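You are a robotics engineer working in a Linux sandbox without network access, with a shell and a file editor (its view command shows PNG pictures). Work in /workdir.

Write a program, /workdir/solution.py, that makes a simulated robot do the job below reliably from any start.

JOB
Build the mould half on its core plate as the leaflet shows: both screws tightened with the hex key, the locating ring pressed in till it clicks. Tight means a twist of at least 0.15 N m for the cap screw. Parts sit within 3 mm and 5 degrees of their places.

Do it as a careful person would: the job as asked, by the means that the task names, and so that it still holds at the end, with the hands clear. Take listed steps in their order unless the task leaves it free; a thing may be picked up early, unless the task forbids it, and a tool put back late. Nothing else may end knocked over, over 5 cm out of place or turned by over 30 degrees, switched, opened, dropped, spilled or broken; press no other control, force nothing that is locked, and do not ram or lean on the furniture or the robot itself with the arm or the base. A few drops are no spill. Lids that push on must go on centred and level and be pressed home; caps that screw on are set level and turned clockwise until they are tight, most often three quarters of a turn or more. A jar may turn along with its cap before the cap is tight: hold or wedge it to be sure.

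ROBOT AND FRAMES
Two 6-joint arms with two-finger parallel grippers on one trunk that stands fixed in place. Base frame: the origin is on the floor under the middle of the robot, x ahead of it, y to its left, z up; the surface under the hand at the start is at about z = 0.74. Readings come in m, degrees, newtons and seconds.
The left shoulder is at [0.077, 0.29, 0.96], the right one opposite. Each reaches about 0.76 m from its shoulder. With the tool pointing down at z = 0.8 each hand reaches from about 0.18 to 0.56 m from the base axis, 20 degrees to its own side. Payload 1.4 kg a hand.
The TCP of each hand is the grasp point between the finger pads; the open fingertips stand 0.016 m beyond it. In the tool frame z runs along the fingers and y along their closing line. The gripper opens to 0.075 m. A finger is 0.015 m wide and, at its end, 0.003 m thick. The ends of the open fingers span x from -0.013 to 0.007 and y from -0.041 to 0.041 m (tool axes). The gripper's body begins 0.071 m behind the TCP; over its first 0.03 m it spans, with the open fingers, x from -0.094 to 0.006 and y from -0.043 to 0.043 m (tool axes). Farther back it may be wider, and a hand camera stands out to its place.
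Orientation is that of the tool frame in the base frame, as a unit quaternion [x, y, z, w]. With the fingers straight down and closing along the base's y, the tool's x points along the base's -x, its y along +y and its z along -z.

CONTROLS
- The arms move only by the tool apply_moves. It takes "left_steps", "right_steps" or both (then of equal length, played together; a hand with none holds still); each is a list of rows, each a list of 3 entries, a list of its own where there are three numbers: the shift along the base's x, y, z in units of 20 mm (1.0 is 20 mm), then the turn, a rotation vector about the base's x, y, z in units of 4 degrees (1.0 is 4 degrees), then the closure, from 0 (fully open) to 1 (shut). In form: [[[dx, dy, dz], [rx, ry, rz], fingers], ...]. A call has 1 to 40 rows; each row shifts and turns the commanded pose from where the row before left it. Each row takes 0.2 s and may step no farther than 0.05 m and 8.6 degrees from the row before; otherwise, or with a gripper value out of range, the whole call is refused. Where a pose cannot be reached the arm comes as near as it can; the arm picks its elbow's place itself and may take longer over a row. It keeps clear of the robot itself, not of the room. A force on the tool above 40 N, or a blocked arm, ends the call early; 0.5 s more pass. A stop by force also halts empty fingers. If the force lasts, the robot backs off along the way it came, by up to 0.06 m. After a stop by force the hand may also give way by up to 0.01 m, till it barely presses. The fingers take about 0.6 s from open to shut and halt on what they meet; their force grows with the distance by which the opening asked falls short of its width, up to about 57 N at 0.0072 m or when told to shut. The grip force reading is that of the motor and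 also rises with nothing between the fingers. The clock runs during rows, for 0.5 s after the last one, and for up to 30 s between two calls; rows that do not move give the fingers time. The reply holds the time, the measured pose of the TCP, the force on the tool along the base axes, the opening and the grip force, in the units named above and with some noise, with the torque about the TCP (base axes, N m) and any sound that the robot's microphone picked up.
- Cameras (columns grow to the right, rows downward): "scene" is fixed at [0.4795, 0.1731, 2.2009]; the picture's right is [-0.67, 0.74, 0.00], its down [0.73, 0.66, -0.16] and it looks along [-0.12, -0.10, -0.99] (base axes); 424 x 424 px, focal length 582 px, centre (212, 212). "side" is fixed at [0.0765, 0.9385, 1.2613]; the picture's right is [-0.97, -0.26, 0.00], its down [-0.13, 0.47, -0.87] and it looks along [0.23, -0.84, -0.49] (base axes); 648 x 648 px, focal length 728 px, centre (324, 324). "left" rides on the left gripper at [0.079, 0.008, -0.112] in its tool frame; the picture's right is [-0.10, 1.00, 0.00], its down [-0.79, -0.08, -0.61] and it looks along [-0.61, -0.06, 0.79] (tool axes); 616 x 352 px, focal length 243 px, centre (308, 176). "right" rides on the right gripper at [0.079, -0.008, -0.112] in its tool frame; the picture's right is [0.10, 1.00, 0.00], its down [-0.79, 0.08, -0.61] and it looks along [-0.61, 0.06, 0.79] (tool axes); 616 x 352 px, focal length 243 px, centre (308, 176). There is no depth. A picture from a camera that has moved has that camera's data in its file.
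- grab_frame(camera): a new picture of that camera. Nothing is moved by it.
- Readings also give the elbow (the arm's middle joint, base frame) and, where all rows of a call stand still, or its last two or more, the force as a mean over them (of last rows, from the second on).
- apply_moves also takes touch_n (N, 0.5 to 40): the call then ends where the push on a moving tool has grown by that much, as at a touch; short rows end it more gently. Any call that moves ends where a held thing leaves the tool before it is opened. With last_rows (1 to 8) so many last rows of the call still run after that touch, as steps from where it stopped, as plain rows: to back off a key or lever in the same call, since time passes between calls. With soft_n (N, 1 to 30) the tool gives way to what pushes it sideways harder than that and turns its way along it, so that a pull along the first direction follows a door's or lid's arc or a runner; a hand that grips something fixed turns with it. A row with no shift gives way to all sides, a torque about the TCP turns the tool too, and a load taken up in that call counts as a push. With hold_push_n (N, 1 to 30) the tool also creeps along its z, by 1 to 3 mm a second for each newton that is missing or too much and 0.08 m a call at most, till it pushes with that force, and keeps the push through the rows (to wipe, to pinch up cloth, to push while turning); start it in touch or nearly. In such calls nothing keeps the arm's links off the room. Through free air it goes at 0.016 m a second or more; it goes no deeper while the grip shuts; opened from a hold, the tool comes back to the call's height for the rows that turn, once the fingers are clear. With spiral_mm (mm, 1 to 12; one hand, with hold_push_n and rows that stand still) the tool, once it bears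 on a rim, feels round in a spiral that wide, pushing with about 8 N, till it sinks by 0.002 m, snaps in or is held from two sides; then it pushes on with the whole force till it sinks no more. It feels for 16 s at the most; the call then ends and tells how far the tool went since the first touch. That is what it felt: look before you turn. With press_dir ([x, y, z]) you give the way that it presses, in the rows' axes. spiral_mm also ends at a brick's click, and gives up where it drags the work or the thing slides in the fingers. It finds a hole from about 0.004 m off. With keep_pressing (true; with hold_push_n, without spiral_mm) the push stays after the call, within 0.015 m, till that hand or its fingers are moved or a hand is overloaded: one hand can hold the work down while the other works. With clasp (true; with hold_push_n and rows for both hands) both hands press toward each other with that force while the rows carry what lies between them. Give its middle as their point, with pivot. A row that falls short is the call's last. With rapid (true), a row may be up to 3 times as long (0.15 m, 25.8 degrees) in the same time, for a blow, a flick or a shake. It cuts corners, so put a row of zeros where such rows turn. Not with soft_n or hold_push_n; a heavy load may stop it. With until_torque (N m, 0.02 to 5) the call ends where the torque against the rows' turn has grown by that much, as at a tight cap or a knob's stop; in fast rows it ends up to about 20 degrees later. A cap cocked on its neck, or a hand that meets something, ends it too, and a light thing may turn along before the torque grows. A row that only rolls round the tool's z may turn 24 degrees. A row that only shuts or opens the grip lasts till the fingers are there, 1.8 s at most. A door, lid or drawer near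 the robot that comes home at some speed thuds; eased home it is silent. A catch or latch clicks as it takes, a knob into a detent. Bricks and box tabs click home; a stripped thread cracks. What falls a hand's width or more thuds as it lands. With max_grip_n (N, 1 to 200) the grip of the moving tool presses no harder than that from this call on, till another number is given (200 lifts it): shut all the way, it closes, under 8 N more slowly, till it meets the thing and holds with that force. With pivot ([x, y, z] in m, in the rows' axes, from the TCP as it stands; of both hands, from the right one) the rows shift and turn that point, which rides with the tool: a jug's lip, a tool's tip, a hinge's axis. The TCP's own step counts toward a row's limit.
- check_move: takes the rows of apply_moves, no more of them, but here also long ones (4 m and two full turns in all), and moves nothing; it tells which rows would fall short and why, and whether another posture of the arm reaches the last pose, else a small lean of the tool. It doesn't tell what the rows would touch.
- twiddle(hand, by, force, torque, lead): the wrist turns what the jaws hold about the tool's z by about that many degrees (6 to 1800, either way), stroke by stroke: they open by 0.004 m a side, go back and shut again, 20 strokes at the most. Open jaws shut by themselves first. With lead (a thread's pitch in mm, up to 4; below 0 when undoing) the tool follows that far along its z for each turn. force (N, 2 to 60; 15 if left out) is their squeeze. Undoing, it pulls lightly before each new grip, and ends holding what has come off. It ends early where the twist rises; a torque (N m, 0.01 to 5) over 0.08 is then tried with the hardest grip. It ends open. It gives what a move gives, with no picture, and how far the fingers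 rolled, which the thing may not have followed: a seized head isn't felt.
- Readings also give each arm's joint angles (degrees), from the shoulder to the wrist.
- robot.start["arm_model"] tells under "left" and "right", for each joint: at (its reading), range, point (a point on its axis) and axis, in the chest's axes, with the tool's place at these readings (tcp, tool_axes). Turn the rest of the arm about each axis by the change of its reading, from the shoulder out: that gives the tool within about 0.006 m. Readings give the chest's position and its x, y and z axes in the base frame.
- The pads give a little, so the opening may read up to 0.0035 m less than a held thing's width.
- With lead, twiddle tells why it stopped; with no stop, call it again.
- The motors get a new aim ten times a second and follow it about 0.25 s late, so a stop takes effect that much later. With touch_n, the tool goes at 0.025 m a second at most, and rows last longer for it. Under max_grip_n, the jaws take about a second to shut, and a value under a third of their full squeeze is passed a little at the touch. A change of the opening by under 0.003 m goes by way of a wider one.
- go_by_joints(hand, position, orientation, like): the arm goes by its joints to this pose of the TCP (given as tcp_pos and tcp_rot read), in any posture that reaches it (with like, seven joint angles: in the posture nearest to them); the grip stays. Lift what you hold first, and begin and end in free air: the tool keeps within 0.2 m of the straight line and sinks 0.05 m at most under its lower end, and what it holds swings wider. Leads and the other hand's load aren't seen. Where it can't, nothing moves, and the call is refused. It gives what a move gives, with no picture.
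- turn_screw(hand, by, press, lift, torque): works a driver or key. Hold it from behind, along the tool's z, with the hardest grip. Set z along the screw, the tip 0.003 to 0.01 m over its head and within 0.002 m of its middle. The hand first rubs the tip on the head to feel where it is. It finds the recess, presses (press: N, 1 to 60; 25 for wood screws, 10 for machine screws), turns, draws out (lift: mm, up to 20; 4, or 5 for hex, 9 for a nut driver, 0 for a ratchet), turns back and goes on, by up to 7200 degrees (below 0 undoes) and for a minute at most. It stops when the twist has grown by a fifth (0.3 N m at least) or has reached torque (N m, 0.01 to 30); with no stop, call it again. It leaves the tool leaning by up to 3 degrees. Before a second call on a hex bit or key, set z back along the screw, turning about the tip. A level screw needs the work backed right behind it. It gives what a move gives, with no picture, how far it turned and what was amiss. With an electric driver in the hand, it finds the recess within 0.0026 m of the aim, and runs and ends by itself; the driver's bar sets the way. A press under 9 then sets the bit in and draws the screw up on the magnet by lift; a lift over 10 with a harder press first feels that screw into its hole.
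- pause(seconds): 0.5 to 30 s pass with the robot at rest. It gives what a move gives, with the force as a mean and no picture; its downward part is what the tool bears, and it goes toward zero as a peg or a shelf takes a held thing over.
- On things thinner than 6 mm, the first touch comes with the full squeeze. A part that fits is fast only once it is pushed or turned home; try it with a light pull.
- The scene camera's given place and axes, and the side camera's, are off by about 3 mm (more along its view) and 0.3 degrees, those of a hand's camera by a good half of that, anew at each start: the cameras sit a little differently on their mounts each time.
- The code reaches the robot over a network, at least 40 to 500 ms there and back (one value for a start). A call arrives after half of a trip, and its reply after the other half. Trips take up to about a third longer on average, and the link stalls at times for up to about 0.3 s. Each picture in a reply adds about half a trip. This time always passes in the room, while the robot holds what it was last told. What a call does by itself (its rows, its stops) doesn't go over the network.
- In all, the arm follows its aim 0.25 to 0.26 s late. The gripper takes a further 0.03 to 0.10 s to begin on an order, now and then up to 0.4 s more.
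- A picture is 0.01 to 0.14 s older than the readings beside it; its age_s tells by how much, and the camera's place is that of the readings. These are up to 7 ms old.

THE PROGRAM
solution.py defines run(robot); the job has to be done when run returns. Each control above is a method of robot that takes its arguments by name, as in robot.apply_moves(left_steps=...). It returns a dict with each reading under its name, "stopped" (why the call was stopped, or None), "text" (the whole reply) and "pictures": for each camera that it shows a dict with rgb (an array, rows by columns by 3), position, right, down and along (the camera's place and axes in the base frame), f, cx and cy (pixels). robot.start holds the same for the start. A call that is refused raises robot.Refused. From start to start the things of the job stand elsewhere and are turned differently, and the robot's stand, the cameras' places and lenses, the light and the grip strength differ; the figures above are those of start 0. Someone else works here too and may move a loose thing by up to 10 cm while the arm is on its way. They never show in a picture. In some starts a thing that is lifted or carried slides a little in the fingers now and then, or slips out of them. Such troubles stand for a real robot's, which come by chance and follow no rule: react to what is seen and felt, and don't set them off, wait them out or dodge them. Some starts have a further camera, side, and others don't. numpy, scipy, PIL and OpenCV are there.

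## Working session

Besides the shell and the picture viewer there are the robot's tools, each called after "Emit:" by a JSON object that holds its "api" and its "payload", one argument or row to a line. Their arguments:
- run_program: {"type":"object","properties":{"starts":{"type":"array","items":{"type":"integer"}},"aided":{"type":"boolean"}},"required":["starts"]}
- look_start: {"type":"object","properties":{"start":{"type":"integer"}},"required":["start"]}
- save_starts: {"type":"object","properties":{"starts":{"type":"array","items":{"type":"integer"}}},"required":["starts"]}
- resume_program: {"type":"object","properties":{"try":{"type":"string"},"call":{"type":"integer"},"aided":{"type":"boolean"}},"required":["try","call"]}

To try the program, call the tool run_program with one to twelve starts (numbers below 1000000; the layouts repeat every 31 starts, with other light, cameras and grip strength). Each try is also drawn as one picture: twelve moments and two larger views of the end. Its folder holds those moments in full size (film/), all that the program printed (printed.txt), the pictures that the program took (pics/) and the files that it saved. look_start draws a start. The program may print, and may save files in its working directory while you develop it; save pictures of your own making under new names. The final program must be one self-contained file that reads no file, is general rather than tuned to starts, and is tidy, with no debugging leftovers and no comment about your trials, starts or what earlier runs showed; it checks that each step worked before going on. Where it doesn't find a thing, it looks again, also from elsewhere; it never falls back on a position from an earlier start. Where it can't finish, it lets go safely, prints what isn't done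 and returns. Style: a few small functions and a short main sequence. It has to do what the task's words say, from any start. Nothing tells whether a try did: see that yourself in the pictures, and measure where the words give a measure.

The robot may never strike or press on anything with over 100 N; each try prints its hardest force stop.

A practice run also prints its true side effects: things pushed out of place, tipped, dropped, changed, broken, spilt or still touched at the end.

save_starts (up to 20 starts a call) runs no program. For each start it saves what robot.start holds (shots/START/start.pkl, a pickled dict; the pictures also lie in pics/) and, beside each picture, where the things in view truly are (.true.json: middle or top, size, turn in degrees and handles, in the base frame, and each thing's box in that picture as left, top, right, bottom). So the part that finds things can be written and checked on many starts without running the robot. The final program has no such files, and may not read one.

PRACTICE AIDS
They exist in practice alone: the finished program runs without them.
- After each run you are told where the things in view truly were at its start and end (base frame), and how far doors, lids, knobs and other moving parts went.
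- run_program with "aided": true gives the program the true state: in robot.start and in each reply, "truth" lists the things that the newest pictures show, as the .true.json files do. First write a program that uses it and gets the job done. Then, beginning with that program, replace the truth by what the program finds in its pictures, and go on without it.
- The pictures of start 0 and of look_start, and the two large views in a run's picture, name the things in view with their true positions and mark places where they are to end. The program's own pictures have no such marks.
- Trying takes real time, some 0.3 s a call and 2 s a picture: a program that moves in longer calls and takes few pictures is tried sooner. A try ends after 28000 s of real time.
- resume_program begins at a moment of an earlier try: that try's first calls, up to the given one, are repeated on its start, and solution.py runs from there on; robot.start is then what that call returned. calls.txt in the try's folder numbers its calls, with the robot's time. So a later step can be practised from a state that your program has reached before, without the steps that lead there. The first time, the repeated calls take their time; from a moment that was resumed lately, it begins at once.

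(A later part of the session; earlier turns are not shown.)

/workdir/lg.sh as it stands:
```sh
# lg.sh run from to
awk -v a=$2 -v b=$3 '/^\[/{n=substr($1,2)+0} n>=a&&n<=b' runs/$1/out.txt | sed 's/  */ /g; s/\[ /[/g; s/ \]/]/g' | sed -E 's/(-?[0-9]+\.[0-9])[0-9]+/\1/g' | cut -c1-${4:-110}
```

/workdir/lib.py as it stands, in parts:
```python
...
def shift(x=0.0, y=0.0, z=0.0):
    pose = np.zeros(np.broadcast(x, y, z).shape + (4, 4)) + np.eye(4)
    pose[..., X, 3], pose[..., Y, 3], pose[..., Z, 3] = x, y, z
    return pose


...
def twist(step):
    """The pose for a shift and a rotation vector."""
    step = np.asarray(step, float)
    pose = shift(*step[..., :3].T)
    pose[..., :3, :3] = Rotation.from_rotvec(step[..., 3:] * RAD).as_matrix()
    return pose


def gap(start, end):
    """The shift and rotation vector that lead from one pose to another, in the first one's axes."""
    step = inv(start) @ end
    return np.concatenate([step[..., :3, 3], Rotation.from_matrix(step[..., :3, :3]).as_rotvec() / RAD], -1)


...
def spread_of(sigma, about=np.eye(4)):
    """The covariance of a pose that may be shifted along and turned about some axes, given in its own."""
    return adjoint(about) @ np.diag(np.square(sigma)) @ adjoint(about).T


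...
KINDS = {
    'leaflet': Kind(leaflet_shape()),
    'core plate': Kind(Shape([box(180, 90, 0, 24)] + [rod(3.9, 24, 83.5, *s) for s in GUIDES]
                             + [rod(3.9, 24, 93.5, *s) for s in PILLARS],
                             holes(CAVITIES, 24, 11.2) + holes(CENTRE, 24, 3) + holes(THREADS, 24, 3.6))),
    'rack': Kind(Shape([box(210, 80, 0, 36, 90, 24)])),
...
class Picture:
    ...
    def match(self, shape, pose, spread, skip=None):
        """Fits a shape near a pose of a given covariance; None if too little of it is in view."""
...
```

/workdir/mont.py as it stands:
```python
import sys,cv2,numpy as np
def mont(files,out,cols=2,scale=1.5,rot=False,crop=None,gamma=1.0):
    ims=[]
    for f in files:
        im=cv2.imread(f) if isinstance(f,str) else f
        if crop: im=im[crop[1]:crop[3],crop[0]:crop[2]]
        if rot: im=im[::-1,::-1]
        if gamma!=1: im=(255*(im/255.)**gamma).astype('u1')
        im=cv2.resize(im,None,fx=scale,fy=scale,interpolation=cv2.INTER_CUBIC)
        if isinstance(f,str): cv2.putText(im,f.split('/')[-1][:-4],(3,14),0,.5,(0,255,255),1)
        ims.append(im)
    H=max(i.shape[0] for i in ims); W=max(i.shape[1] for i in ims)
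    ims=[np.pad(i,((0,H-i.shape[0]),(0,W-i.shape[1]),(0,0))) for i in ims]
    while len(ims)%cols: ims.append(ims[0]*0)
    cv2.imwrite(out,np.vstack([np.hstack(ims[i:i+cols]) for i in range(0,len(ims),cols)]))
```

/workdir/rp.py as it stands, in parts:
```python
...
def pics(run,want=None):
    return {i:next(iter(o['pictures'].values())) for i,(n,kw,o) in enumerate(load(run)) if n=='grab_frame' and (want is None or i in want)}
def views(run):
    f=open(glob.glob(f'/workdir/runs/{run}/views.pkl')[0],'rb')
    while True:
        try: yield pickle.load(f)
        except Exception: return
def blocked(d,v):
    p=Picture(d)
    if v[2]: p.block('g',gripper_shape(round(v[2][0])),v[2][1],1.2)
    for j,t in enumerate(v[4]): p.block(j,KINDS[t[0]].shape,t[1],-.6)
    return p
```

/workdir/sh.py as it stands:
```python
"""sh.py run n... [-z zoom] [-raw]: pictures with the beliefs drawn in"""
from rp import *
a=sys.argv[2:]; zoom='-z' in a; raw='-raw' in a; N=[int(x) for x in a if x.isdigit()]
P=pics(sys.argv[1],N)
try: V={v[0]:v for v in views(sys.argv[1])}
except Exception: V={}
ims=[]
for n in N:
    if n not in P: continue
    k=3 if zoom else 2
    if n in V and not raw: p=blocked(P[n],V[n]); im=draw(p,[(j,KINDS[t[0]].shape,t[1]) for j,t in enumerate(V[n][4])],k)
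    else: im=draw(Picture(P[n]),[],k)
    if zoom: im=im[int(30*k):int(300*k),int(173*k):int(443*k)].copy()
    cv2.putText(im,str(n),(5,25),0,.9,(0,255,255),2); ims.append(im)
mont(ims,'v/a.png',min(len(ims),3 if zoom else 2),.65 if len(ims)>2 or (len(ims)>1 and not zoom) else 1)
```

```bash
cd /workdir; sh lg.sh 011_start13 175 260 150
```

```text
[175] left True [0.8 0.3 0.5] [-0.0 -0.0 0.1 0.0 -0.2 -0.]
[175] === STEP 7 tighten t=380
[175] plan hex key right tilt 38 x 0 w 16 price 18.3 take 3.4 use 14.2 
[181] width 14.9 [0.9 1.3 -2.0 0.3 -0.1 0.0]
[183] hold True [0.9 0.6 1.7] [0.5 -1.3 0.1 -0.8 -0.2 -0.3]
[183] stroke 14.8 100 135
[190] down [0.8 0.3 5.2 -0.0 -0.0 0.1]
[191] turned 60 [0.4 1.4 -1.4 -0.2 0.5 -59.4] [0.4, -0.5, 2.3] [-0.0, 0.0, 0.0] 
[192] turned 135 [0.8 1.3 2.5 -0.4 0.7 -134.6] [-3.0, -4.4, 0.2] [-0.0, -0.0, 0.0] 
[192] STROKE 0 0 felt [0. 0. 0.] tip [0.4 1.4 -1.4] screw [74.0 -0.0 23.3] False
[193] turned 130 [-1.0 -0.1 1.3 -0.8 0.4 -129.4] [4.7, 5.7, 1.3] [-0.0, 0.0, -0.0] 
[196] down [1.1 -0.2 5.4 -0.4 0.0 -0.1]
[197] turned 60 [0.4 0.3 -0.6 -0.0 0.1 -59.9] [0.8, 0.4, 3.1] [-0.0, 0.1, 0.0] 
[198] turned 135 [0.3 0.8 2.6 -0.4 0.2 -134.6] [-1.8, -2.8, 0.7] [0.0, -0.0, 0.0] 
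[198] STROKE 1 0 felt [0.1 0.5 -1.1] tip [0.4 0.3 -0.6] screw [74.0 -0.0 23.3] False
[199] turned 130 [-1.5 -0.2 1.8 -1. 0.4 -129.7] [2.0, 2.9, 1.7] [-0.0, -0.0, -0.0] 
[202] down [-0.3 -1.5 5.6 -0.2 -0.0 -0.0]
[203] turned 60 [0.1 -0.2 -0.3 -0.1 0.6 -59.6] [0.4, -0.2, 2.9] [-0.0, 0.0, 0.0] 
[204] turned 135 [-0.1 0.4 2.3 -0.6 0.7 -134.5] [-2.7, -4.4, 0.7] [-0.0, -0.0, 0.0] 
[204] STROKE 2 0 felt [0.3 0.7 -1.6] tip [0.1 -0.2 -0.3] screw [74.0 -0.0 23.3] False
[205] turned 130 [-2.0 -0.8 2.1 -0.9 0.8 -129.7] [2.0, 3.0, 1.1] [-0.0, 0.0, -0.0] 
[208] down [0.4 -1.5 5.4 -0.6 -0.1 -0.1]
[209] turned 60 [0.6 -0.3 -0.5 -0.0 -0.2 -59.8] [0.5, 0.4, 4.7] [-0.1, 0.1, 0.0] 
[210] turned 135 [-0.2 0.2 2.3 -0.5 -0.3 -134.6] [-3.8, -3.4, 1.7] [0.0, 0.0, 0.0] 
[210] STROKE 3 0 felt [0.4 0.6 -1.9] tip [0.6 -0.3 -0.5] screw [74.0 -0.0 23.3] False
[211] turned 130 [-2.4 -0.9 1.7 -1.1 -0.1 -129.8] [1.6, 3.9, 2.4] [-0.0, 0.0, -0.0] 
[223] line 4 [0.3 -0.4 3.5 -0.0 -0.0 0.0]
[224] down [-0.1 -0.6 6.4 -0.4 -0.0 -0.0]
[225] turned 60 [0.7 -0.1 0.0 -0.3 -0.0 -59.9] [1.4, 0.8, 4.6] [-0.0, 0.0, 0.0] 
[226] turned 135 [-0.6 -0.5 2.5 -0.7 0.3 -134.3] [-2.9, -3.7, 1.4] [-0.0, -0.0, 0.0] 
[226] STROKE 4 0 felt [0.6 0.5 -2.4] tip [0.7 -0.1 0.0] screw [74. -0.1 22.1] False
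[227] turned 129 [-2.5 -1.5 2.4 -1.0 0.2 -129.3] [2.3, 3.8, 2.3] [-0.0, 0.0, -0.0] 
[230] down [1.7 -2.3 7.3 -0.5 -0.2 0.2]
[231] turned 60 [1.6 -4.4 4.5 -1.1 -0.7 -59.6] [1.4, -0.6, 4.2] [-0.0, 0.0, 0.0] 
[231] STROKE 5 0 felt [0.9 0.4 -2.4] tip None screw [74. -0.1 22.1] False
[232] turned 55 [2.0 -5.3 6.7 -1.3 -0.7 -54.8] [-3.1, -0.5, 0.2] [-0.0, -0.0, -0.0] 
[237] down [0.5 -0.2 3.5 -0.3 0.0 0.1]
[238] turned 60 [0.9 -0.2 0.4 -0.3 0.1 -59.7] [0.0, -1.1, 3.8] [-0.0, 0.0, 0.0] 
[239] turned 135 [-0.6 -0.5 2.5 -0.7 0.2 -134.6] [-4.1, -5.2, 1.6] [0.0, 0.0, 0.0] 
[239] STROKE 6 1 felt [0.9 0.4 -2.4] tip [0.9 -0.2 0.4] screw [73.9 -0.1 21.1] False
[240] turned 130 [-2.4 -1.6 3.2 -1.3 -0.1 -129.8] [2.1, 3.1, 2.0] [-0.0, 0.0, -0.0] 
[243] down [0.4 1.4 7.4 -0.3 -0.0 0.1]
[244] turned 60 [0.4 -0.6 -0. -0.3 0. -59.6] [0.4, -0.5, 2.3] [-0.0, 0.0, 0.0] 
[245] turned 135 [-1.0 -0.6 2.6 -0.9 0.2 -134.6] [-2.9, -4.4, -0.1] [0.0, -0.0, 0.0] 
[245] STROKE 7 0 felt [1.3 0.3 -2.1] tip [0.4 -0.6 -0.] screw [73.9 -0.1 21.1] False
[246] turned 130 [-2.9 -1.8 2.5 -1.2 0.2 -129.6] [2.0, 2.8, 1.0] [0.0, -0.0, -0.0] 
[253] down [0.5 -0.0 7.1 -0.4 -0.1 -0.3]
[254] turned 60 [1. -0.2 0.5 -0.5 0.1 -59.9] [-0.1, -0.3, 4.5] [-0.0, 0.1, 0.0] 
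[255] turned 135 [-1.3 -0.7 2.8 -0.9 0.3 -134.6] [-4.0, -4.9, 1.9] [-0.0, -0.0, 0.0] 
[255] STROKE 8 0 felt [1.5 0.1 -2.1] tip [1. -0.2 0.5] screw [74. -0.2 19.8] False
[256] turned 130 [-3.1 -2.0 3.5 -1.4 0.0 -129.9] [5.2, 5.3, 1.3] [-0.0, 0.0, -0.0] 
[259] down [1.8 1.0 5.6 -0.1 -0.2 0.1]
[260] turned 60 [0.5 -0.5 -0.1 -0.2 -0.1 -59.5] [0.8, -0.6, 3.1] [-0.0, 0.1, 0.0] 
```

```bash
cd /workdir; for s in 13 16; do echo "## $s"; grep -E "STROKE|=== STEP|TROUBLE|screw ends|HEARD|OVERT|stroke" runs/011_start$s/out.txt | sed 's/  */ /g; s/\[ /[/g; s/ \]/]/g' | awk '/STROKE/{n++; if(n%8!=1 && $NF!="True") next} {print}' | sed -E 's/(-?[0-9]+\.[0-9])[0-9]+/\1/g' | cut -c1-120 | tail -n +7; done
```

```text
## 13
[175] === STEP 7 tighten t=380
[183] stroke 14.8 100 135
[192] STROKE 0 0 felt [0. 0. 0.] tip [0.4 1.4 -1.4] screw [74.0 -0.0 23.3] False
[255] STROKE 8 0 felt [1.5 0.1 -2.1] tip [1. -0.2 0.5] screw [74. -0.2 19.8] False
[314] STROKE 16 0 felt [3.9 -2.6 1.5] tip [1.4 -2.8 1.1] screw [74.0 -0.3 18.5] False
[373] STROKE 24 0 felt [4. -4. 3.8] tip [0.4 -2.7 -0.3] screw [74.1 -0.5 19.6] False
[445] STROKE 32 0 felt [2.5 -2.9 -2.8] tip [-2.7 -2.0 -4.2] screw [74.3 -0.4 20.9] False
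[519] STROKE 40 4 felt [0.7 -4. -5.6] tip None screw [74.3 0.1 20.4] False
[583] STROKE 48 4 felt [-1.0 -4. -5.8] tip None screw [74.3 0.4 20.2] False
[630] TROUBLE
[668] stroke 14.3 100 135
[699] STROKE 3 0 felt [1.9 -0.3 -2.5] tip [1.2 1.2 -1.7] screw [74.3 0.8 20.1] True
[703] screw ends True [74.3 0.7 16.7] [0.8 0.3 0.9]
[703] === STEP 8 tighten t=1754
[703] stroke 12.8 120 135
[758] STROKE 7 0 felt [2.4 -0.1 -2.9] tip [0.4 -0.8 -0.3] screw [-74.5 0.8 22.8] False
[822] STROKE 15 0 felt [3.6 -3.9 2.4] tip [0.7 -2.1 0.5] screw [-74.4 0.6 21.1] False
[879] STROKE 23 0 felt [3.9 -4. 1.9] tip [1.1 -2.6 0.0] screw [-74.3 0.6 21.5] False
[935] STROKE 31 0 felt [4. -4. 3.3] tip [0.7 -2.0 -0.5] screw [-74.1 0.5 21.7] False
[988] STROKE 39 0 felt [3.8 -4. 4.5] tip None screw [-74.1 0.5 21.6] False
[1062] STROKE 47 3 felt [2.0 -4. 1.4] tip [-0.6 -2.2 -0.6] screw [-73.7 0.2 21.9] False
[1107] TROUBLE
[1148] stroke 9.2 145 195
[1167] STROKE 2 0 felt [-0.2 0.4 1.1] tip [-1.0 -0.3 -0.4] screw [-73.9 0.7 22.7] False
[1223] STROKE 10 0 felt [-0.9 1.2 0.4] tip [-0.3 -1.2 0.8] screw [-73.7 0.8 21.8] False
[1280] STROKE 18 0 felt [-3.4 0.1 1.0] tip None screw [-73.6 0.8 21.9] False
[1340] STROKE 26 0 felt [-4. 2.6 -7.8] tip [-0.5 -0.6 0.2] screw [-73.5 0.7 21.8] False
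[1398] STROKE 34 0 felt [-4. 1.3 -8.] tip [-1.4 -0.9 0.2] screw [-73.3 0.6 22.3] False
[1458] STROKE 42 0 felt [-4. -0.8 -7.8] tip [-0.8 0.4 -1.2] screw [-73.2 0.4 23.0] False
[1461] TROUBLE
[1489] stroke 9.2 145 195
[1518] OVERTWIST
[1532] STROKE 1 0 felt [0.1 -0. 0.5] tip [-0.4 -1.2 0.9] screw [-73.2 0.5 23.3] True
[1536] screw ends True [-73.1 0.9 17.0] [0.9 0.3 22.9]
[1536] === STEP 9 free_hands t=4274
[1548] === STEP 10 install locating ring t=4299
[1567] === STEP 11 press_ring t=4339
[1574] HEARD snap
[1597] TROUBLE
[1627] TROUBLE
[1657] TROUBLE
[1687] === STEP 12 free_hands t=4595
[1687] === STEP 13 park_arms t=4595
## 16
[267] === STEP 7 tighten t=559
[275] stroke 10.8 85 195
[283] STROKE 0 0 felt [0. 0. 0.] tip [-0.8 0.9 2.5] screw [73.9 -0.0 23.6] False
[341] STROKE 8 0 felt [-1.1 1.5 0.7] tip [-1.8 -1.4 0.7] screw [73.9 -0.0 21.] False
[397] STROKE 16 0 felt [-3.1 2.3 -0.0] tip [-1.4 -0.9 0.7] screw [73.9 0.0 19.1] False
[453] STROKE 24 0 felt [-4. 0.3 0.2] tip [-1.4 3.6 -3.9] screw [73.9 0.1 18.7] False
[513] STROKE 32 0 felt [-4. 2.4 -6.9] tip [-2.6 -0.3 0.5] screw [73.9 0.0 18.2] False
[573] STROKE 40 0 felt [-4. 0.6 -8.] tip [-3.1 -1.4 0.9] screw [73.9 0.0 18.0] False
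[588] TROUBLE
[631] stroke 10.2 85 195
[646] STROKE 0 0 felt [0. 0. 0.] tip [-1.7 -2.2 1.7] screw [73.7 0.2 17.5] True
[650] screw ends True [73.7 0.2 16.7] [0.7 0.3 0.2]
[650] === STEP 8 tighten t=1812
[650] stroke 8.8 105 195
[689] STROKE 4 0 felt [-1.3 -1.8 2.4] tip [-1.6 0.4 0.6] screw [-74.1 -0.0 22.6] False
[747] STROKE 12 0 felt [-3.3 -2.6 1.7] tip [-2.3 0.4 0.6] screw [-74.0 -0.0 22.0] False
[810] STROKE 20 0 felt [-3.9 0.5 -4.7] tip [-0.8 2.6 -3.6] screw [-74.0 -0.0 20.8] False
[868] STROKE 28 0 felt [-4. 2.3 -8.] tip [-1.8 -0.2 -1.2] screw [-74.0 -0.0 20.7] False
[922] STROKE 36 0 felt [-4. 1.9 -8.] tip [-2.9 -2.5 0.8] screw [-74.0 -0.0 20.7] False
[965] TROUBLE
[1013] stroke 8.2 100 195
[1029] STROKE 1 0 felt [0.1 0.5 1.7] tip [-1.0 -0.4 1.1] screw [-74.1 -0.0 20.7] False
[1091] STROKE 9 1 felt [-2.8 0.4 3.6] tip None screw [-74.1 -0. 20.7] False
[1151] STROKE 17 0 felt [-4. 3.8 -5.1] tip [-1.5 -0.8 0.7] screw [-74.0 0.0 20.6] False
[1211] STROKE 25 0 felt [-4. 3.4 -2.8] tip [-2.5 -1.2 0.6] screw [-74.0 0.0 20.3] False
[1269] STROKE 33 0 felt [-4. 2.4 -2.5] tip [-0.6 0.5 -1.1] screw [-74.0 0.0 20.3] False
[1323] STROKE 41 0 felt [-4. 1.1 -3.0] tip [-1.6 0.3 -0.1] screw [-74.0 0.0 20.0] False
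[1332] TROUBLE
[1365] stroke 8.2 100 195
[1413] STROKE 6 0 felt [-0.4 4. 2.2] tip [-1.0 1.9 0.5] screw [-74.0 0.0 20.0] False
[1469] STROKE 14 0 felt [-1.3 4. -0.1] tip [-0.7 1.4 0.7] screw [-74.0 0.0 20.0] False
[1508] STROKE 19 0 felt [-2.0 4. -1.2] tip [1.9 0.9 -3.9] screw [-74.0 0.0 20.0] True
[1512] screw ends None [-74.0 0.0 16.8] None
[1512] === STEP 9 free_hands t=4682
[1529] === STEP 10 install locating ring t=4723
[1546] === STEP 11 press_ring t=4756
[1552] HEARD snap
[1556] === STEP 12 free_hands t=4776
[1556] === STEP 13 park_arms t=4776
```

```bash
cd /workdir; sh lg.sh 011_start13 259 330 130
```

```text
[259] down [1.8 1.0 5.6 -0.1 -0.2 0.1]
[260] turned 60 [0.5 -0.5 -0.1 -0.2 -0.1 -59.5] [0.8, -0.6, 3.1] [-0.0, 0.1, 0.0] 
[261] turned 135 [-1.6 -0.3 2.8 -0.8 0.3 -134.7] [-2.7, -4.2, -0.1] [-0.0, -0.0, 0.0] 
[261] STROKE 9 0 felt [1.9 -0.0 -1.6] tip [0.5 -0.5 -0.1] screw [74. -0.2 19.8] False
[262] turned 130 [-3.5 -2.2 2.6 -1.2 -0.3 -129.9] [3.0, 3.8, 3.2] [-0.0, -0.0, -0.0] 
[265] down [0.2 0.2 7.2 -0.5 -0.1 -0.0]
[266] turned 60 [0.4 -0.5 0.0 -0.1 -0.1 -59.8] [2.8, 0.9, 4.1] [-0.0, 0.0, 0.0] 
[267] turned 135 [-1.8 -0.7 2.6 -0.9 0.2 -134.4] [2.7, 3.2, 4.5] [-0.0, 0.0, 0.0] 
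[267] STROKE 10 0 felt [2.1 -0.2 -1.7] tip [0.4 -0.5 0.0] screw [74. -0.2 19.8] False
[268] turned 129 [-4.2 -2.2 2.3 -1.2 -0.0 -129.6] [4.1, 4.5, 2.9] [-0.0, 0.0, -0.0] 
[271] down [1. 0.4 6.8 -0.2 -0.2 -0.0]
[272] turned 60 [0.9 -0.8 -0.3 -0.3 -0.3 -59.8] [0.9, 0.8, 0.8] [0.0, 0.0, -0.0] 
[273] turned 135 [-2.7 -0.9 2.1 -1.0 0.1 -134.7] [-2.5, -5.0, -0.2] [0.0, -0.0, 0.0] 
[273] STROKE 11 0 felt [2.3 -0.4 -1.7] tip [0.9 -0.8 -0.3] screw [74. -0.2 19.8] False
[274] turned 130 [-3.8 -1.9 1.8 -1.3 -0.0 -129.9] [2.7, 3.2, 0.7] [-0.0, 0.0, -0.0] 
[281] down [1.6 0.1 7.6 -0.5 -0.2 -0.0]
[282] turned 60 [1.1 -0.7 0.1 -0.4 -0.1 -59.8] [0.9, 0.1, 4.4] [-0.0, 0.0, 0.0] 
[283] turned 135 [-2.6 -1.1 2.4 -0.9 0.3 -134.5] [-2.7, -4.2, 0.1] [-0.0, -0.0, 0.0] 
[283] STROKE 12 0 felt [2.6 -0.8 -1.9] tip [1.1 -0.7 0.1] screw [74.0 -0.3 18.9] False
[284] turned 130 [-4.3 -2.2 2.8 -1.4 0.4 -129.8] [5.2, 5.1, 1.1] [-0.1, -0.0, -0.0] 
[287] down [1.4 0.2 7.0 -0.2 -0.1 0.1]
[288] turned 60 [0.7 -1. -0.4 -0.3 -0.1 -59.7] [2.0, 0.0, 2.7] [-0.0, 0.0, 0.0] 
[289] turned 135 [-3.7 -0.8 2.5 -1.1 0.5 -134.7] [-4.3, -5.7, 0.1] [0.0, -0.0, 0.0] 
[289] STROKE 13 0 felt [3.1 -1.1 -1.8] tip [0.7 -1. -0.4] screw [74.0 -0.3 18.9] False
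[290] turned 130 [-5.6 -2.5 2.5 -1.5 0.2 -130.0] [5.1, 4.5, 1.4] [-0.0, -0.0, -0.0] 
[293] down [1.4 -1.7 7.0 -0.4 -0.1 0.0]
[294] turned 60 [1.2 -5.4 4.5 -1.0 -0.5 -59.7] [1.1, 0.4, 4.6] [-0.0, 0.0, 0.0] 
[294] STROKE 14 0 felt [3.4 -1.5 -2.2] tip None screw [74.0 -0.3 18.9] False
[295] turned 55 [0.7 -4.2 6.6 -0.6 -0.4 -54.7] [-4.9, -2.7, -1.2] [0.0, -0.0, -0.0] 
[304] down [0.9 -0.0 7.4 -0.3 -0.4 -0.0]
[305] turned 60 [1.2 -2.8 4.7 -0.9 -0.4 -60.0] [2.2, 1.1, 5.1] [-0.0, 0.1, 0.0] 
[306] turned 135 [-3.8 -1.2 -1.8 -1.2 0.6 -135.0] [-2.8, -4.0, -1.4] [0.0, -0.0, 0.0] 
[306] STROKE 15 1 felt [3.4 -1.5 -2.2] tip [1.2 -2.8 4.7] screw [74.0 -0.3 18.4] False
[307] turned 130 [-4.2 -1.9 2.2 -1.4 0.6 -130.5] [-0.2, -1.7, -0.3] [-0.0, -0.0, -0.0] 
[312] down [0.7 -0.0 3.6 -0.1 -0.0 0.2]
[313] turned 60 [1.4 -2.8 1.1 -0.7 -0.3 -59.6] [2.8, 1.1, 3.6] [-0.0, 0.0, 0.0] 
[314] turned 135 [1.2 -2.1 2.6 -0.5 0.0 -134.8] [-3.1, -4.8, -0.2] [0.0, -0.0, 0.0] 
[314] STROKE 16 0 felt [3.9 -2.6 1.5] tip [1.4 -2.8 1.1] screw [74.0 -0.3 18.5] False
[315] turned 130 [-0.9 -3.4 3.9 -0.7 0.2 -129.7] [4.2, 4.8, 2.0] [-0.0, -0.0, -0.0] 
[318] down [-0.1 0.2 2.5 0.0 -0.3 -0.1]
[319] turned 60 [1.5 -2.8 0.5 -0.5 -0.2 -59.6] [-0.6, -0.5, 1.2] [-0.0, 0.0, 0.0] 
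[320] turned 135 [0.1 -3.1 2.6 -0.6 -0.5 -134.8] [-1.6, -2.9, 1.8] [0.0, 0.0, 0.0] 
[320] STROKE 17 0 felt [4. -3.7 2.4] tip [1.5 -2.8 0.5] screw [74.0 -0.3 18.5] False
[321] turned 130 [-1.6 -2.0 3.0 -0.8 0.2 -129.9] [1.7, 2.4, 1.4] [-0.0, 0.0, -0.0] 
[324] down [0.2 0.6 2.1 -0.1 -0.1 0.0]
[325] turned 60 [1.1 -3.6 0.6 -0.7 -0.2 -59.8] [0.8, -0.1, 2.9] [-0.0, 0.0, 0.0] 
[326] turned 135 [-0.8 -3.9 1.7 -1.1 -0.7 -135.0] [-4.3, -5.0, 0.4] [-0.0, -0.0, 0.0] 
[326] STROKE 18 0 felt [4. -4. 2.8] tip [1.1 -3.6 0.6] screw [74.0 -0.3 18.5] False
[327] turned 130 [-3.7 -5.2 2.1 -1.6 -0.4 -130.3] [-3.4, -3.6, -0.8] [0.0, -0.0, -0.0] 
[330] down [0.2 -1.2 2.0 -0.0 0.0 -0.0]
```

```bash
cd /workdir; sh lg.sh 011_start13 660 703 130; sh lg.sh 011_start13 1495 1536 130
```

```text
[660] left True [0.9 0.7 2.4] [0.1 -0.0 -0.2 0.1 -0.0 0.3]
[660] plan hex key right tilt 38 x 0 w 16 price 18.0 take 3.7 use 13.9 
[666] width 15.2 [0.0 -0.1 -0.7 0.2 -0.2 -0.1]
[668] stroke 14.3 100 135
[676] line 3 [-1.2 0.3 -0.0 0.1 0.1 -0.1]
[677] down [0.4 0.0 3.8 -0.2 0.0 0.1]
[678] turned 60 [1.0 -2.8 1.1 -0.6 -0.4 -59.6] [3.8, 1.8, 3.1] [-0.0, 0.0, 0.0] 
[679] turned 135 [2.9 -2.6 2.6 0.1 -0.6 -134.9] [-2.4, -4.2, 0.6] [-0.0, -0.0, 0.0] 
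[679] STROKE 0 0 felt [0. 0. 0.] tip [1.0 -2.8 1.1] screw [74.3 0.8 20.1] False
[680] turned 130 [-0.3 -3.2 3.7 -0.7 -0.3 -130.2] [2.4, 3.0, 1.0] [0.0, -0.0, -0.0] 
[683] down [-0.5 -0.5 3.1 -0.1 -0.1 -0.0]
[684] turned 60 [2.1 -0.2 0.0 -0.3 -0.0 -59.8] [0.7, 1.7, 2.0] [-0.0, 0.0, 0.0] 
[685] turned 135 [2.3 -1.9 2.9 -0.0 -0.4 -134.9] [-3.5, -3.6, -0.4] [0.0, -0.0, 0.0] 
[685] STROKE 1 0 felt [0.4 -1.1 0.9] tip [2.1 -0.2 0.0] screw [74.3 0.8 20.1] False
[686] turned 130 [-0.2 -2.4 2.8 -0.6 -0.2 -130.3] [1.4, 2.3, 0.7] [0.0, 0.0, -0.0] 
[689] down [0.1 0.5 2.7 -0.1 -0.0 0.1]
[690] turned 60 [1.6 2.2 -4.3 0.3 -0.0 -59.4] [1.2, 0.4, 3.0] [-0.0, 0.0, 0.0] 
[691] turned 135 [2.0 1.8 2.2 -0.2 0.1 -134.5] [-3.3, -5.1, -0.2] [0.0, 0.0, 0.0] 
[691] STROKE 2 0 felt [1.2 -1.2 0.9] tip [1.6 2.2 -4.3] screw [74.3 0.8 20.1] False
[692] turned 130 [0.0 0.7 -1.3 -0.3 0.6 -129.5] [2.7, 4.1, 1.8] [-0.0, -0.0, -0.0] 
[695] down [0.7 0.1 4.3 -0.2 -0.4 0.0]
[696] turned 60 [1.2 1.2 -1.7 -0.0 0.0 -59.6] [-0.1, -0.9, 2.5] [-0.0, 0.0, 0.0] 
[697] turned 135 [0.5 0.6 3.5 -0.8 0.6 -107.1] [1.6, 1.5, 1.8] [-0.0, 0.0, -0.0] stopped in row 11 (right hand): the torque grew b
[698] turned 109 [-0.3 0.6 -0.5 -0.3 0.2 -107.9] [-0.6, 1.0, 6.3] [-0.0, 0.0, 0.0] 
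[699] turned 110 [1.1 1.2 -0.1 -0.2 0.3 -108.7] [-1.9, -3.1, 3.2] [0.0, -0.2, 0.3] 
[699] STROKE 3 0 felt [1.9 -0.3 -2.5] tip [1.2 1.2 -1.7] screw [74.3 0.8 20.1] True
[700] turned 104 [-0.4 -0.0 0.6 0.0 0.0 -103.8] [1.8, 1.4, 2.3] [-0.0, 0.0, -0.0] 
[703] screw ends True [74.3 0.7 16.7] [0.8 0.3 0.9]
[703] === STEP 8 tighten t=1754
[703] stroke 12.8 120 135
[1497] line 3 [0.4 0.8 0.4 0.1 -0.1 0.3]
[1498] down [0.0 0.6 0.5 0.1 0.0 -0.1]
[1499] turned 60 [0.3 -0.0 0.7 -0.1 -0.1 -59.7] [-0.3, -1.0, 2.2] [0.0, 0.0, 0.0] 
[1500] turned 195 [1.9 -0.4 -0.7 0.4 0.1 -139.8] [-0.7, -1.1, 0.0] [0.0, 0.0, -0.0] stopped in row 17 (right hand): the torque gre
[1501] turned 141 [0.6 0.4 -1.7 0.1 -0.2 -140.7] [-0.3, 0.3, 4.8] [0.0, 0.0, 0.0] 
[1502] turned 143 [0.7 0.6 -1.6 0.4 -0.3 -142.4] [-0.3, -1.5, 4.3] [0.0, -0.0, 0.0] 
[1503] turned 144 [0.9 0.5 -1.6 0.3 -0.3 -144.4] [-2.0, -0.2, 3.9] [0.0, 0.0, 0.0] 
[1504] turned 146 [0.9 0.4 -1.5 0.3 -0.2 -145.8] [-0.9, 0.0, 4.4] [0.0, 0.0, 0.0] 
[1505] turned 147 [0.7 0.7 -1.4 0.4 -0.1 -147.4] [-0.6, 0.6, 5.0] [0.0, -0.0, 0.0] 
[1506] turned 149 [0.6 0.7 -1.4 0.4 -0.1 -149.0] [-1.0, 0.1, 4.0] [0.0, -0.0, 0.0] 
[1507] turned 150 [0.6 0.8 -1.5 0.6 -0.1 -150.4] [-0.6, -0.4, 4.1] [0.0, 0.0, 0.0] 
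[1508] turned 152 [1.3 0.7 -1.3 0.7 0.1 -152.0] [1.3, 0.8, 5.0] [0.0, 0.0, 0.0] 
[1509] turned 153 [1.0 0.7 -1.4 0.7 0.0 -153.4] [0.3, 0.8, 4.8] [0.0, 0.0, 0.0] 
[1509] STROKE 0 0 felt [0. 0. 0.] tip [0.3 -0.0 0.7] screw [-73.2 0.5 23.3] False
[1510] turned 148 [2.2 0.1 -0.6 0.5 0.0 -149.1] [0.4, 0.7, 0.2] [0.0, 0.0, -0.0] 
[1513] down [-0.4 -0.0 -0.3 0.0 0.0 -0.1]
[1514] turned 60 [-0.4 -1.2 0.9 -0.5 0.1 -60.0] [0.9, 0.9, 2.4] [0.0, 0.0, 0.0] 
[1515] turned 195 [0.9 0.0 -3.3 -0.1 0.0 -139.6] [0.4, 0.9, -0.9] [0.0, 0.0, -0.0] stopped in row 18 (right hand): the torque grew
[1516] turned 141 [0.3 0.5 -5.0 0.1 0.1 -141.5] [-0.5, -0.1, 0.6] [0.0, -0.0, 0.0] 
[1517] turned 143 [0.2 0.8 -5.1 0.3 0.4 -142.1] [-1.6, 0.1, 1.5] [-0.0, -0.0, 0.1] 
[1518] turned 144 [0.0 0.6 -5.0 0.1 0.8 -142.5] [-1.1, -0.1, 2.5] [-0.0, -0.1, 0.3] 
[1518] OVERTWIST
[1519] turned 146 [0.0 0.6 -5.0 0.1 0.7 -143.0] [0.4, 0.9, 1.9] [-0.0, -0.2, 0.4] 
[1520] turned 148 [0.1 0.6 -4.9 -0.0 0.9 -144.6] [-1.6, 0.0, 1.5] [0.0, -0.3, 0.4] 
[1521] turned 150 [0.1 0.9 -4.9 -0.0 1.0 -146.2] [-2.5, 0.7, 1.3] [-0.0, -0.3, 0.5] 
[1522] turned 152 [0.0 0.8 -4.8 -0.2 1.0 -148.2] [-0.2, 0.4, 2.6] [0.0, -0.3, 0.5] 
[1523] turned 154 [0.2 0.6 -4.8 -0.2 0.9 -149.8] [-0.7, 0.7, 2.0] [0.0, -0.3, 0.5] 
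[1524] turned 156 [0.3 0.7 -4.8 -0.2 1.0 -151.6] [-1.5, 0.5, 0.6] [-0.0, -0.3, 0.6] 
[1525] turned 158 [0.2 0.6 -4.8 -0.4 1.0 -153.6] [-0.1, -0.3, 1.6] [-0.1, -0.3, 0.6] 
[1526] turned 160 [1. 0.2 -5.0 -0.4 1.0 -155.5] [-1.2, 1.6, 2.3] [-0.0, -0.3, 0.6] 
[1527] turned 162 [1.3 -0.4 -4.9 -0.5 0.9 -157.3] [-0.5, 1.0, 2.4] [-0.1, -0.3, 0.7] 
[1528] turned 164 [1.9 -0.9 -5.0 -0.3 0.8 -159.2] [-1.5, 0.4, 1.7] [-0.1, -0.3, 0.7] 
[1529] turned 166 [2.1 -1.3 -5.1 -0.3 0.7 -160.9] [-2.2, 0.7, 0.5] [-0.2, -0.3, 0.7] 
[1530] turned 168 [2.2 -1.4 -5.0 -0.4 0.9 -162.8] [-0.7, 0.5, 1.6] [-0.2, -0.3, 0.7] 
[1531] turned 170 [2.5 -2.5 -5.0 -0.5 0.6 -164.6] [-1.1, 1.7, 1.2] [-0.3, -0.2, 0.7] 
[1532] turned 172 [2.6 -3.1 -5.0 -0.7 0.5 -166.4] [-0.7, 2.7, 1.2] [-0.3, -0.2, 0.8] 
[1532] STROKE 1 0 felt [0.1 -0. 0.5] tip [-0.4 -1.2 0.9] screw [-73.2 0.5 23.3] True
[1533] turned 161 [3.0 -4.1 -4.0 0.0 -0.2 -161.5] [1.1, 2.2, -1.5] [0.0, 0.0, -0.0] 
[1536] screw ends True [-73.1 0.9 17.0] [0.9 0.3 22.9]
[1536] === STEP 9 free_hands t=4274
```

```bash
cd /workdir; cat > kv.py <<'EOF'
from rp import *
run=sys.argv[1]; a,b=int(sys.argv[2]),int(sys.argv[3]); first=None; last=None
for v in views(run):
    if a<=v[0]<=b and v[2]:
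        k=[t for t in v[4] if t[0]=='hex key' and t[2]]
        if not k: first=None; continue
        L=inv(v[2][1])@k[0][1]
        if first is None: first=L; last=None
        g=gap(first,L); h=gap(first@shift(z=76),L@shift(z=76))
        if last is None or norm(g-last)>float(sys.argv[4]): print(v[0],'tip',g,'handle',h[:3],k[0][3],np.array(k[0][4]) if k[0][4] else None,'open %.1f'%v[2][0]); last=g
EOF
python kv.py 011_start13 175 640 0.6; python sh.py 011_start13 189 252 303 628 -z
```

```text
183 tip [ 0.  0.  0.  0. -0. -0.] handle [-0. -0.  0.] True [0.91 0.62 1.73] open 14.8
215 tip [-0.28  0.77  0.07  0.57  0.01  0.09] handle [-0.27  0.01  0.07] True [0.7  0.62 7.11] open 14.8
223 tip [-0.59  1.14 -0.12  0.83  0.18  0.23] handle [-0.34  0.04 -0.13] True [0.77 0.62 0.24] open 14.8
252 tip [-1.05  1.33 -0.39  0.96  0.47  0.25] handle [-0.43  0.05 -0.41] True [0.67 0.63 1.02] open 14.8
311 tip [-1.24  1.79 -0.67  1.31  0.38  0.15] handle [-0.74  0.05 -0.69] True [0.67 0.63 0.38] open 14.8
360 tip [-1.67  2.15 -0.42  1.62  0.51 -0.05] handle [-1.01  0.   -0.45] True [0.58 0.63 0.74] open 14.8
409 tip [-2.    2.42 -0.3   1.93  0.51 -0.31] handle [-1.34 -0.15 -0.34] True [0.58 0.65 0.24] open 14.8
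493 tip [-2.33  2.66 -0.55  2.18  0.25 -0.41] handle [-2.   -0.23 -0.61] True [0.62 0.66 0.07] open 14.8
570 tip [-2.16  2.8  -0.65  2.26 -0.31 -0.44] handle [-2.57 -0.19 -0.71] True [0.61 0.66 0.28] open 14.8
634 tip [-2.69  2.54 -0.76  2.1  -0.33 -0.53] handle [-3.14 -0.25 -0.82] True [0.59 0.66 2.63] open 14.8
```

View /workdir/v/a.png

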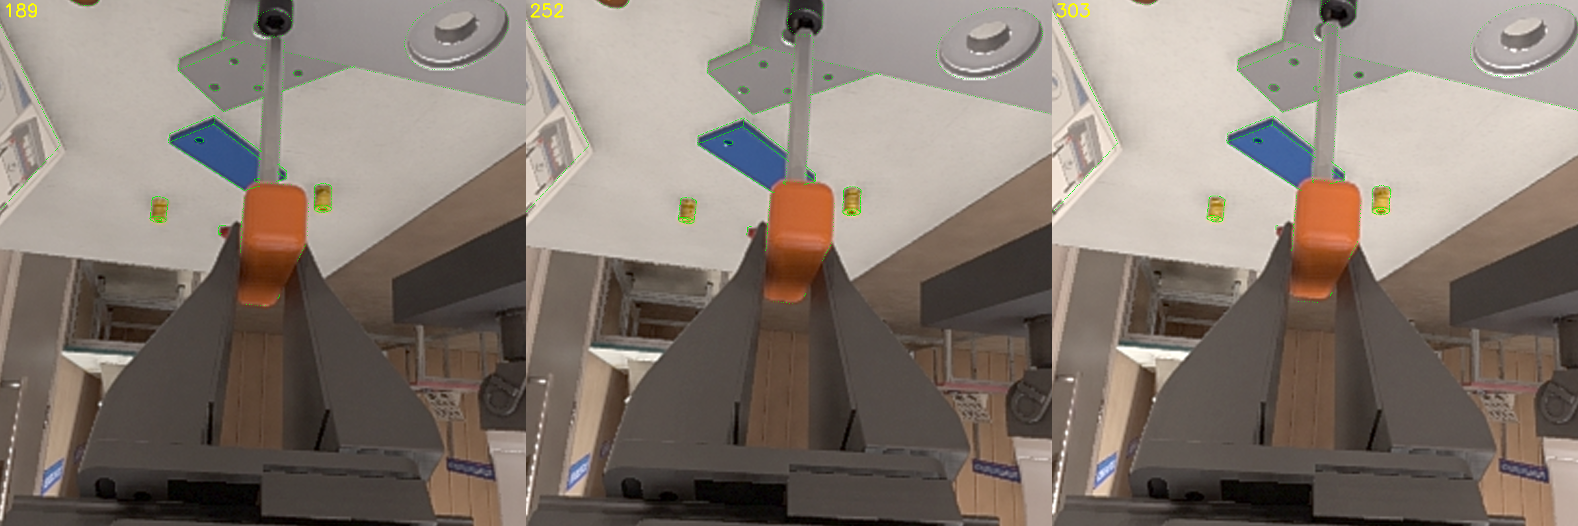

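```bash
cd /workdir; cat > kf.py <<'EOF'
"""free refit of the held key over time"""
from rp import *
run=sys.argv[1]; a,b=int(sys.argv[2]),int(sys.argv[3]); first=None
V=[v for v in views(run) if a<=v[0]<=b and v[2] and any(t[0]=='hex key' and t[2] for t in v[4])]
P=pics(run,[v[0] for v in V]); lastn=-99
for v in V:
    j=[i for i,t in enumerate(v[4]) if t[0]=='hex key'][0]; k=v[4][j]; p=blocked(P[v[0]],v)
    if first is None: first=M=k[1]
    if v[0]-lastn<int(sys.argv[4]): continue
    lastn=v[0]
    for it in range(3):
        m=p.match(KINDS['hex key'].shape,M,spread_of((1,.3,1,1,2.5,1),shift(z=76)),j); M=M@twist(m.step)
    S=inv(m.gain+np.eye(6)*.01)
    print(v[0],'free tip',gap(first,M),'handle',gap(first@shift(z=76),M@shift(z=76))[:3],'sup %.2f vs %.2f'%(m.support,k[4][0]),'err',gap(M,k[1])[:3],'sd',np.sqrt(np.diag(S))[[0,2,4]])
EOF
python kf.py 011_start13 175 640 20; python kf.py 011_start16 270 590 20
```

```text
183 free tip [-0.13 -0.    0.11  0.04 -0.03 -0.11] handle [-0.16 -0.06  0.11] sup 0.91 vs 0.91 err [ 0.13  0.   -0.11] sd [0.4  0.22 0.17]
215 free tip [-0.92  0.96 -0.65  0.69 -1.81  0.08] handle [-3.33  0.04 -0.69] sup 0.60 vs 0.70 err [ 0.69 -0.17  0.66] sd [0.67 0.29 0.31]
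236 free tip [-2.18  1.28 -0.57  1.17 -1.89 -0.46] handle [-4.7  -0.26 -0.63] sup 0.62 vs 0.70 err [1.49 0.02 0.26] sd [0.48 0.25 0.23]
278 free tip [-4.84  1.28 -1.02  1.17 -0.6  -0.47] handle [-5.64 -0.27 -1.04] sup 0.64 vs 0.65 err [3.81 0.21 0.42] sd [0.45 0.24 0.24]
299 free tip [-6.04  1.29 -1.18  1.18 -0.14 -0.45] handle [-6.22 -0.27 -1.19] sup 0.64 vs 0.63 err [4.98 0.42 0.48] sd [0.41 0.23 0.23]
337 free tip [-7.67  0.8  -1.49  0.55  0.22  0.24] handle [-7.37  0.08 -1.49] sup 0.59 vs 0.61 err [6.28 1.12 0.76] sd [0.47 0.23 0.22]
360 free tip [-9.16  0.81 -0.91  0.5   2.47  0.45] handle [-5.88  0.16 -0.99] sup 0.66 vs 0.58 err [7.55 1.32 0.71] sd [0.42 0.2  0.24]
389 free tip [-9.9   0.92 -1.2   0.62  3.17  0.34] handle [-5.7   0.11 -1.33] sup 0.68 vs 0.60 err [8.02 1.41 1.22] sd [0.51 0.21 0.23]
409 free tip [-9.26  0.76 -1.52  0.33  3.21  1.1 ] handle [-5.    0.37 -1.64] sup 0.72 vs 0.58 err [7.29 1.57 1.51] sd [0.54 0.2  0.18]
430 free tip [-8.79  0.73 -1.85  0.24  3.1   1.1 ] handle [-4.68  0.45 -1.96] sup 0.73 vs 0.63 err [6.87 1.72 1.77] sd [0.56 0.21 0.19]
461 free tip [-10.67   0.76  -1.94   0.35   3.67   1.11] handle [-5.8   0.35 -2.1 ] sup 0.71 vs 0.60 err [8.62 1.77 2.02] sd [0.6  0.26 0.23]
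484 free tip [-12.22   0.87  -1.44   0.61   3.77   1.1 ] handle [-7.22  0.11 -1.61] sup 0.71 vs 0.63 err [10.06  1.67  1.4 ] sd [0.56 0.23 0.2 ]
504 free tip [-12.94   0.81  -1.19   0.62   3.81   1.18] handle [-7.88  0.04 -1.37] sup 0.71 vs 0.63 err [10.74  1.73  1.22] sd [0.46 0.23 0.18]
524 free tip [-13.19   0.72  -2.07   0.43   4.56   1.05] handle [-7.13  0.21 -2.31] sup 0.72 vs 0.60 err [10.81  1.82  2.24] sd [0.67 0.22 0.22]
547 free tip [-12.54   0.76  -2.67   0.36   4.51   0.98] handle [-6.56  0.34 -2.91] sup 0.73 vs 0.61 err [10.12  1.82  2.72] sd [0.48 0.21 0.17]
568 free tip [-13.35   0.7   -2.6    0.32   4.69   1.15] handle [-7.14  0.33 -2.86] sup 0.72 vs 0.59 err [11.08  1.86  2.74] sd [0.39 0.18 0.16]
588 free tip [-13.38   0.72  -2.64   0.32   4.69   1.17] handle [-7.16  0.36 -2.9 ] sup 0.71 vs 0.62 err [11.16  1.9   2.77] sd [0.41 0.18 0.17]
608 free tip [-14.05   0.81  -2.37   0.5    4.69   1.06] handle [-7.82  0.21 -2.63] sup 0.75 vs 0.63 err [11.59  1.97  2.4 ] sd [0.41 0.2  0.17]
634 free tip [-14.25   1.13  -2.32   0.81   4.66   0.27] handle [-8.07  0.06 -2.58] sup 0.94 vs 0.59 err [11.45  1.44  2.36] sd [0.35 0.17 0.16]
275 free tip [ 2.97  0.24 -1.64  0.23 -1.28 -0.12] handle [ 1.27 -0.07 -1.66] sup 0.86 vs 0.77 err [-2.93 -0.24  1.7 ] sd [0.92 0.47 0.47]
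306 free tip [ 3.83 -0.07 -2.62 -0.34 -1.61  0.37] handle [ 1.69  0.37 -2.65] sup 0.82 vs 0.73 err [-3.54 -0.06  2.22] sd [0.95 0.47 0.5 ]
334 free tip [ 3.35 -0.07 -2.53 -0.38 -1.46  0.5 ] handle [ 1.41  0.42 -2.55] sup 0.78 vs 0.80 err [-2.87 -0.12  1.81] sd [0.95 0.47 0.5 ]
364 free tip [ 0.06 -0.24 -3.61 -0.5   0.88  0.55] handle [ 1.23  0.43 -3.62] sup 0.76 vs 0.81 err [0.85 0.07 2.44] sd [0.43 0.66 0.22]
392 free tip [-5.38 -0.56 -4.57 -0.66  4.54  0.47] handle [ 0.63  0.33 -4.82] sup 0.72 vs 0.80 err [6.37 0.4  3.65] sd [0.56 0.54 0.32]
420 free tip [-6.2  -0.81 -5.06 -0.88  5.12  0.57] handle [ 0.58  0.39 -5.37] sup 0.71 vs 0.78 err [7.33 0.62 4.06] sd [0.45 0.49 0.23]
448 free tip [-5.25 -0.63 -5.03 -0.79  4.46  0.68] handle [ 0.65  0.46 -5.27] sup 0.74 vs 0.80 err [6.55 0.46 3.68] sd [0.44 0.53 0.23]
476 free tip [-0.72 -0.47 -3.64 -0.64  1.02  0.51] handle [ 0.64  0.39 -3.66] sup 0.82 vs 0.81 err [2.25 0.4  1.62] sd [0.5  0.63 0.3 ]
508 free tip [-1.7  -0.11 -3.59 -0.41  1.48  0.64] handle [ 0.26  0.45 -3.61] sup 0.70 vs 0.77 err [ 3.28 -0.    1.38] sd [0.51 0.66 0.31]
536 free tip [-1.72  0.92 -3.63  0.25  1.41  0.75] handle [ 0.15  0.61 -3.65] sup 0.69 vs 0.76 err [ 3.3  -1.19  1.32] sd [0.59 0.71 0.35]
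566 free tip [-1.97 -0.58 -3.73 -0.75  1.48  0.64] handle [-0.01  0.42 -3.77] sup 0.68 vs 0.72 err [3.64 0.02 1.31] sd [0.57 0.68 0.36]
```

```bash
cd /workdir; cat > st.py <<'EOF'
import re,glob,sys,numpy as np
np.set_printoptions(precision=1,suppress=True,linewidth=170)
def vec(s): return np.array(s.replace(',',' ').split(),float)
def strokes(f):
    out=[]; cur={}; step=None; tilt=None
    for l in open(f):
        V=re.findall(r'\[([-\d\. e,+]+)\]',l)
        if 'STEP' in l: step=int(l.split()[3]); att=0
        if 'plan hex key' in l: tilt=(l.split()[4],int(l.split()[6]),int(l.split()[10]))
        if '] stroke' in l: att+=1; span=int(l.split()[-1])
        if ' down ' in l: cur=dict(n=int(V[0]),down=vec(V[1]),T=[])
        if ' turned ' in l and cur: cur['T'].append((float(l.split()[2]),vec(V[1]),vec(V[3]),'stopped' in l))
        if 'STROKE' in l:
            w=l.split(); cur.update(step=step,att=att,count=int(w[2]),misses=int(w[3]),felt=vec(V[1]),screw=vec(V[-1]),tight=w[-1]=='True',tilt=tilt,span=span)
            z0=min(cur['down'][2],3)-1; cur['p60']=cur['T'][0][1][:3]+(0,0,z0)
            cur['pend']=cur['T'][1][1][:3]+(0,0,cur['T'][0][1][2]-1) if len(cur['T'])>1 and cur['T'][1][0]==span and not cur['T'][0][3] else None
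            out.append(cur); cur={}
    return out
if __name__=='__main__':
  for f in sorted(glob.glob('runs/011*/out.txt')):
    for s in strokes(f):
        if s['att']==1 and s['count']==0: print('\n',f[14:-8],s['step'],s['tilt'],s['span'],end=': ')
        if s['att']==1 and s['count']<7:
            z=s['felt'][2]+s['screw'][2]
            print('%.0f>%.1f(%.0f,%.0f)'%(s['down'][2]+z,s['p60'][2]+z,*(s['p60']+s['felt'])[:2]),end=' ')
EOF
python st.py
```

```text
 10 7 ('right', 45, 16) 75: 27>23.1(0,1) 27>22.7(0,1) 27>22.5(1,1) 26>21.8(1,1) 27>22.3(1,1) 26>21.9(1,0) 26>21.2(2,-1) 
 10 8 ('right', 52, 70) 75: 29>29.3(3,5) 30>28.8(3,6) 28>24.1(-1,1) 28>23.6(-1,-1) 28>23.3(1,-1) 28>23.2(0,-0) 28>23.0(1,0) 
 12 7 ('right', 64, 70) 75: 29>25.1(2,1) 30>30.1(4,4) 30>29.6(4,5) 30>30.2(4,5) 29>29.5(6,6) 29>24.8(5,2) 29>29.3(7,6) 
 12 8 ('right', 64, 16) 135: 29>28.1(3,-0) 27>23.8(0,2) 29>28.7(1,-4) 29>28.4(2,0) 29>28.2(4,-1) 29>28.5(3,-2) 31>28.9(3,-0) 
 13 7 ('right', 38, 16) 135: 29>23.9(0,1) 28>23.5(1,1) 27>23.3(0,0) 27>22.8(1,0) 26>21.8(1,0) 27>26.3(3,-4) 22>21.1(2,0) 
 13 8 ('right', 38, 16) 135: 29>24.2(1,1) 28>24.0(2,1) 28>23.4(2,0) 27>23.2(2,0) 26>22.6(2,0) 27>22.3(3,-0) 26>21.9(3,-1) 
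 16 7 ('right', 10, 16) 195: 29>28.2(-1,1) 28>22.8(-1,0) 27>22.2(-1,-0) 25>21.4(-1,-0) 26>25.2(-2,1) 25>24.9(-1,1) 25>24.3(-2,1) 
 16 8 ('right', 10, 16) 195: 27>26.5(-1,0) 27>26.4(-2,-2) 26>26.0(-2,-2) 27>25.7(-1,-3) 25>25.1(-3,-1) 26>25.1(-2,-3) 27>25.2(-2,-4) 
 18 7 ('right', 45, 70) 75: 30>23.5(2,3) 29>27.3(5,6) 30>27.3(4,5) 29>27.0(4,4) 29>22.3(3,1) 28>26.5(9,8) 29>27.1(6,7) 
 23 7 ('right', 52, 16) 75: 28>23.4(-0,1) 29>28.2(5,-4) 29>23.6(-0,0) 29>28.1(6,-4) 28>23.0(0,1) 29>27.8(5,-4) 27>23.4(-0,1) 
 23 8 ('right', 64, 70) 75: 29>24.3(3,1) 30>29.7(6,5) 31>29.1(6,5) 30>29.5(5,5) 31>29.1(8,5) 30>24.6(5,1) 30>28.9(5,5) 
 29 7 ('right', 58, 70) 75: 30>14.9(4,-8) 29>23.6(-1,-1) 29>20.0(8,3) 30>28.8(4,4) 28>23.4(-1,0) 29>28.1(5,3) 28>23.2(0,-1) 
 4 7 ('right', 38, 16) 75: 28>23.5(1,2) 28>23.1(1,1) 27>22.9(1,1) 28>27.8(2,-1) 25>22.7(1,1) 26>22.6(2,1) 27>22.1(2,1) 
 4 8 ('right', 38, 16) 135: 29>28.3(2,-4) 28>23.5(2,0) 28>28.0(3,-4) 28>23.1(2,-0) 28>22.8(3,-1) 27>27.0(2,-3) 27>25.8(3,-1) 
 5 7 ('right', 52, 16) 135: 29>24.2(1,1) 28>23.5(1,0) 27>23.2(1,-0) 27>23.1(2,-0) 27>27.0(4,-6) 27>26.9(4,-5) 26>21.6(3,1) 
 5 8 ('right', 52, 16) 135: 30>25.4(2,-1) 29>25.2(2,-1) 29>24.9(2,-1) 29>24.5(3,-2) 29>23.7(3,-3) 29>26.9(4,-3) 29>27.8(4,-4) 
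 6 7 ('left', 52, 70) 75: 28>23.2(-2,-1) 29>20.2(6,4) 28>22.7(-1,0) 27>22.7(-1,1) 27>23.1(-0,1) 27>22.2(0,1) 27>22.0(1,1) 
```

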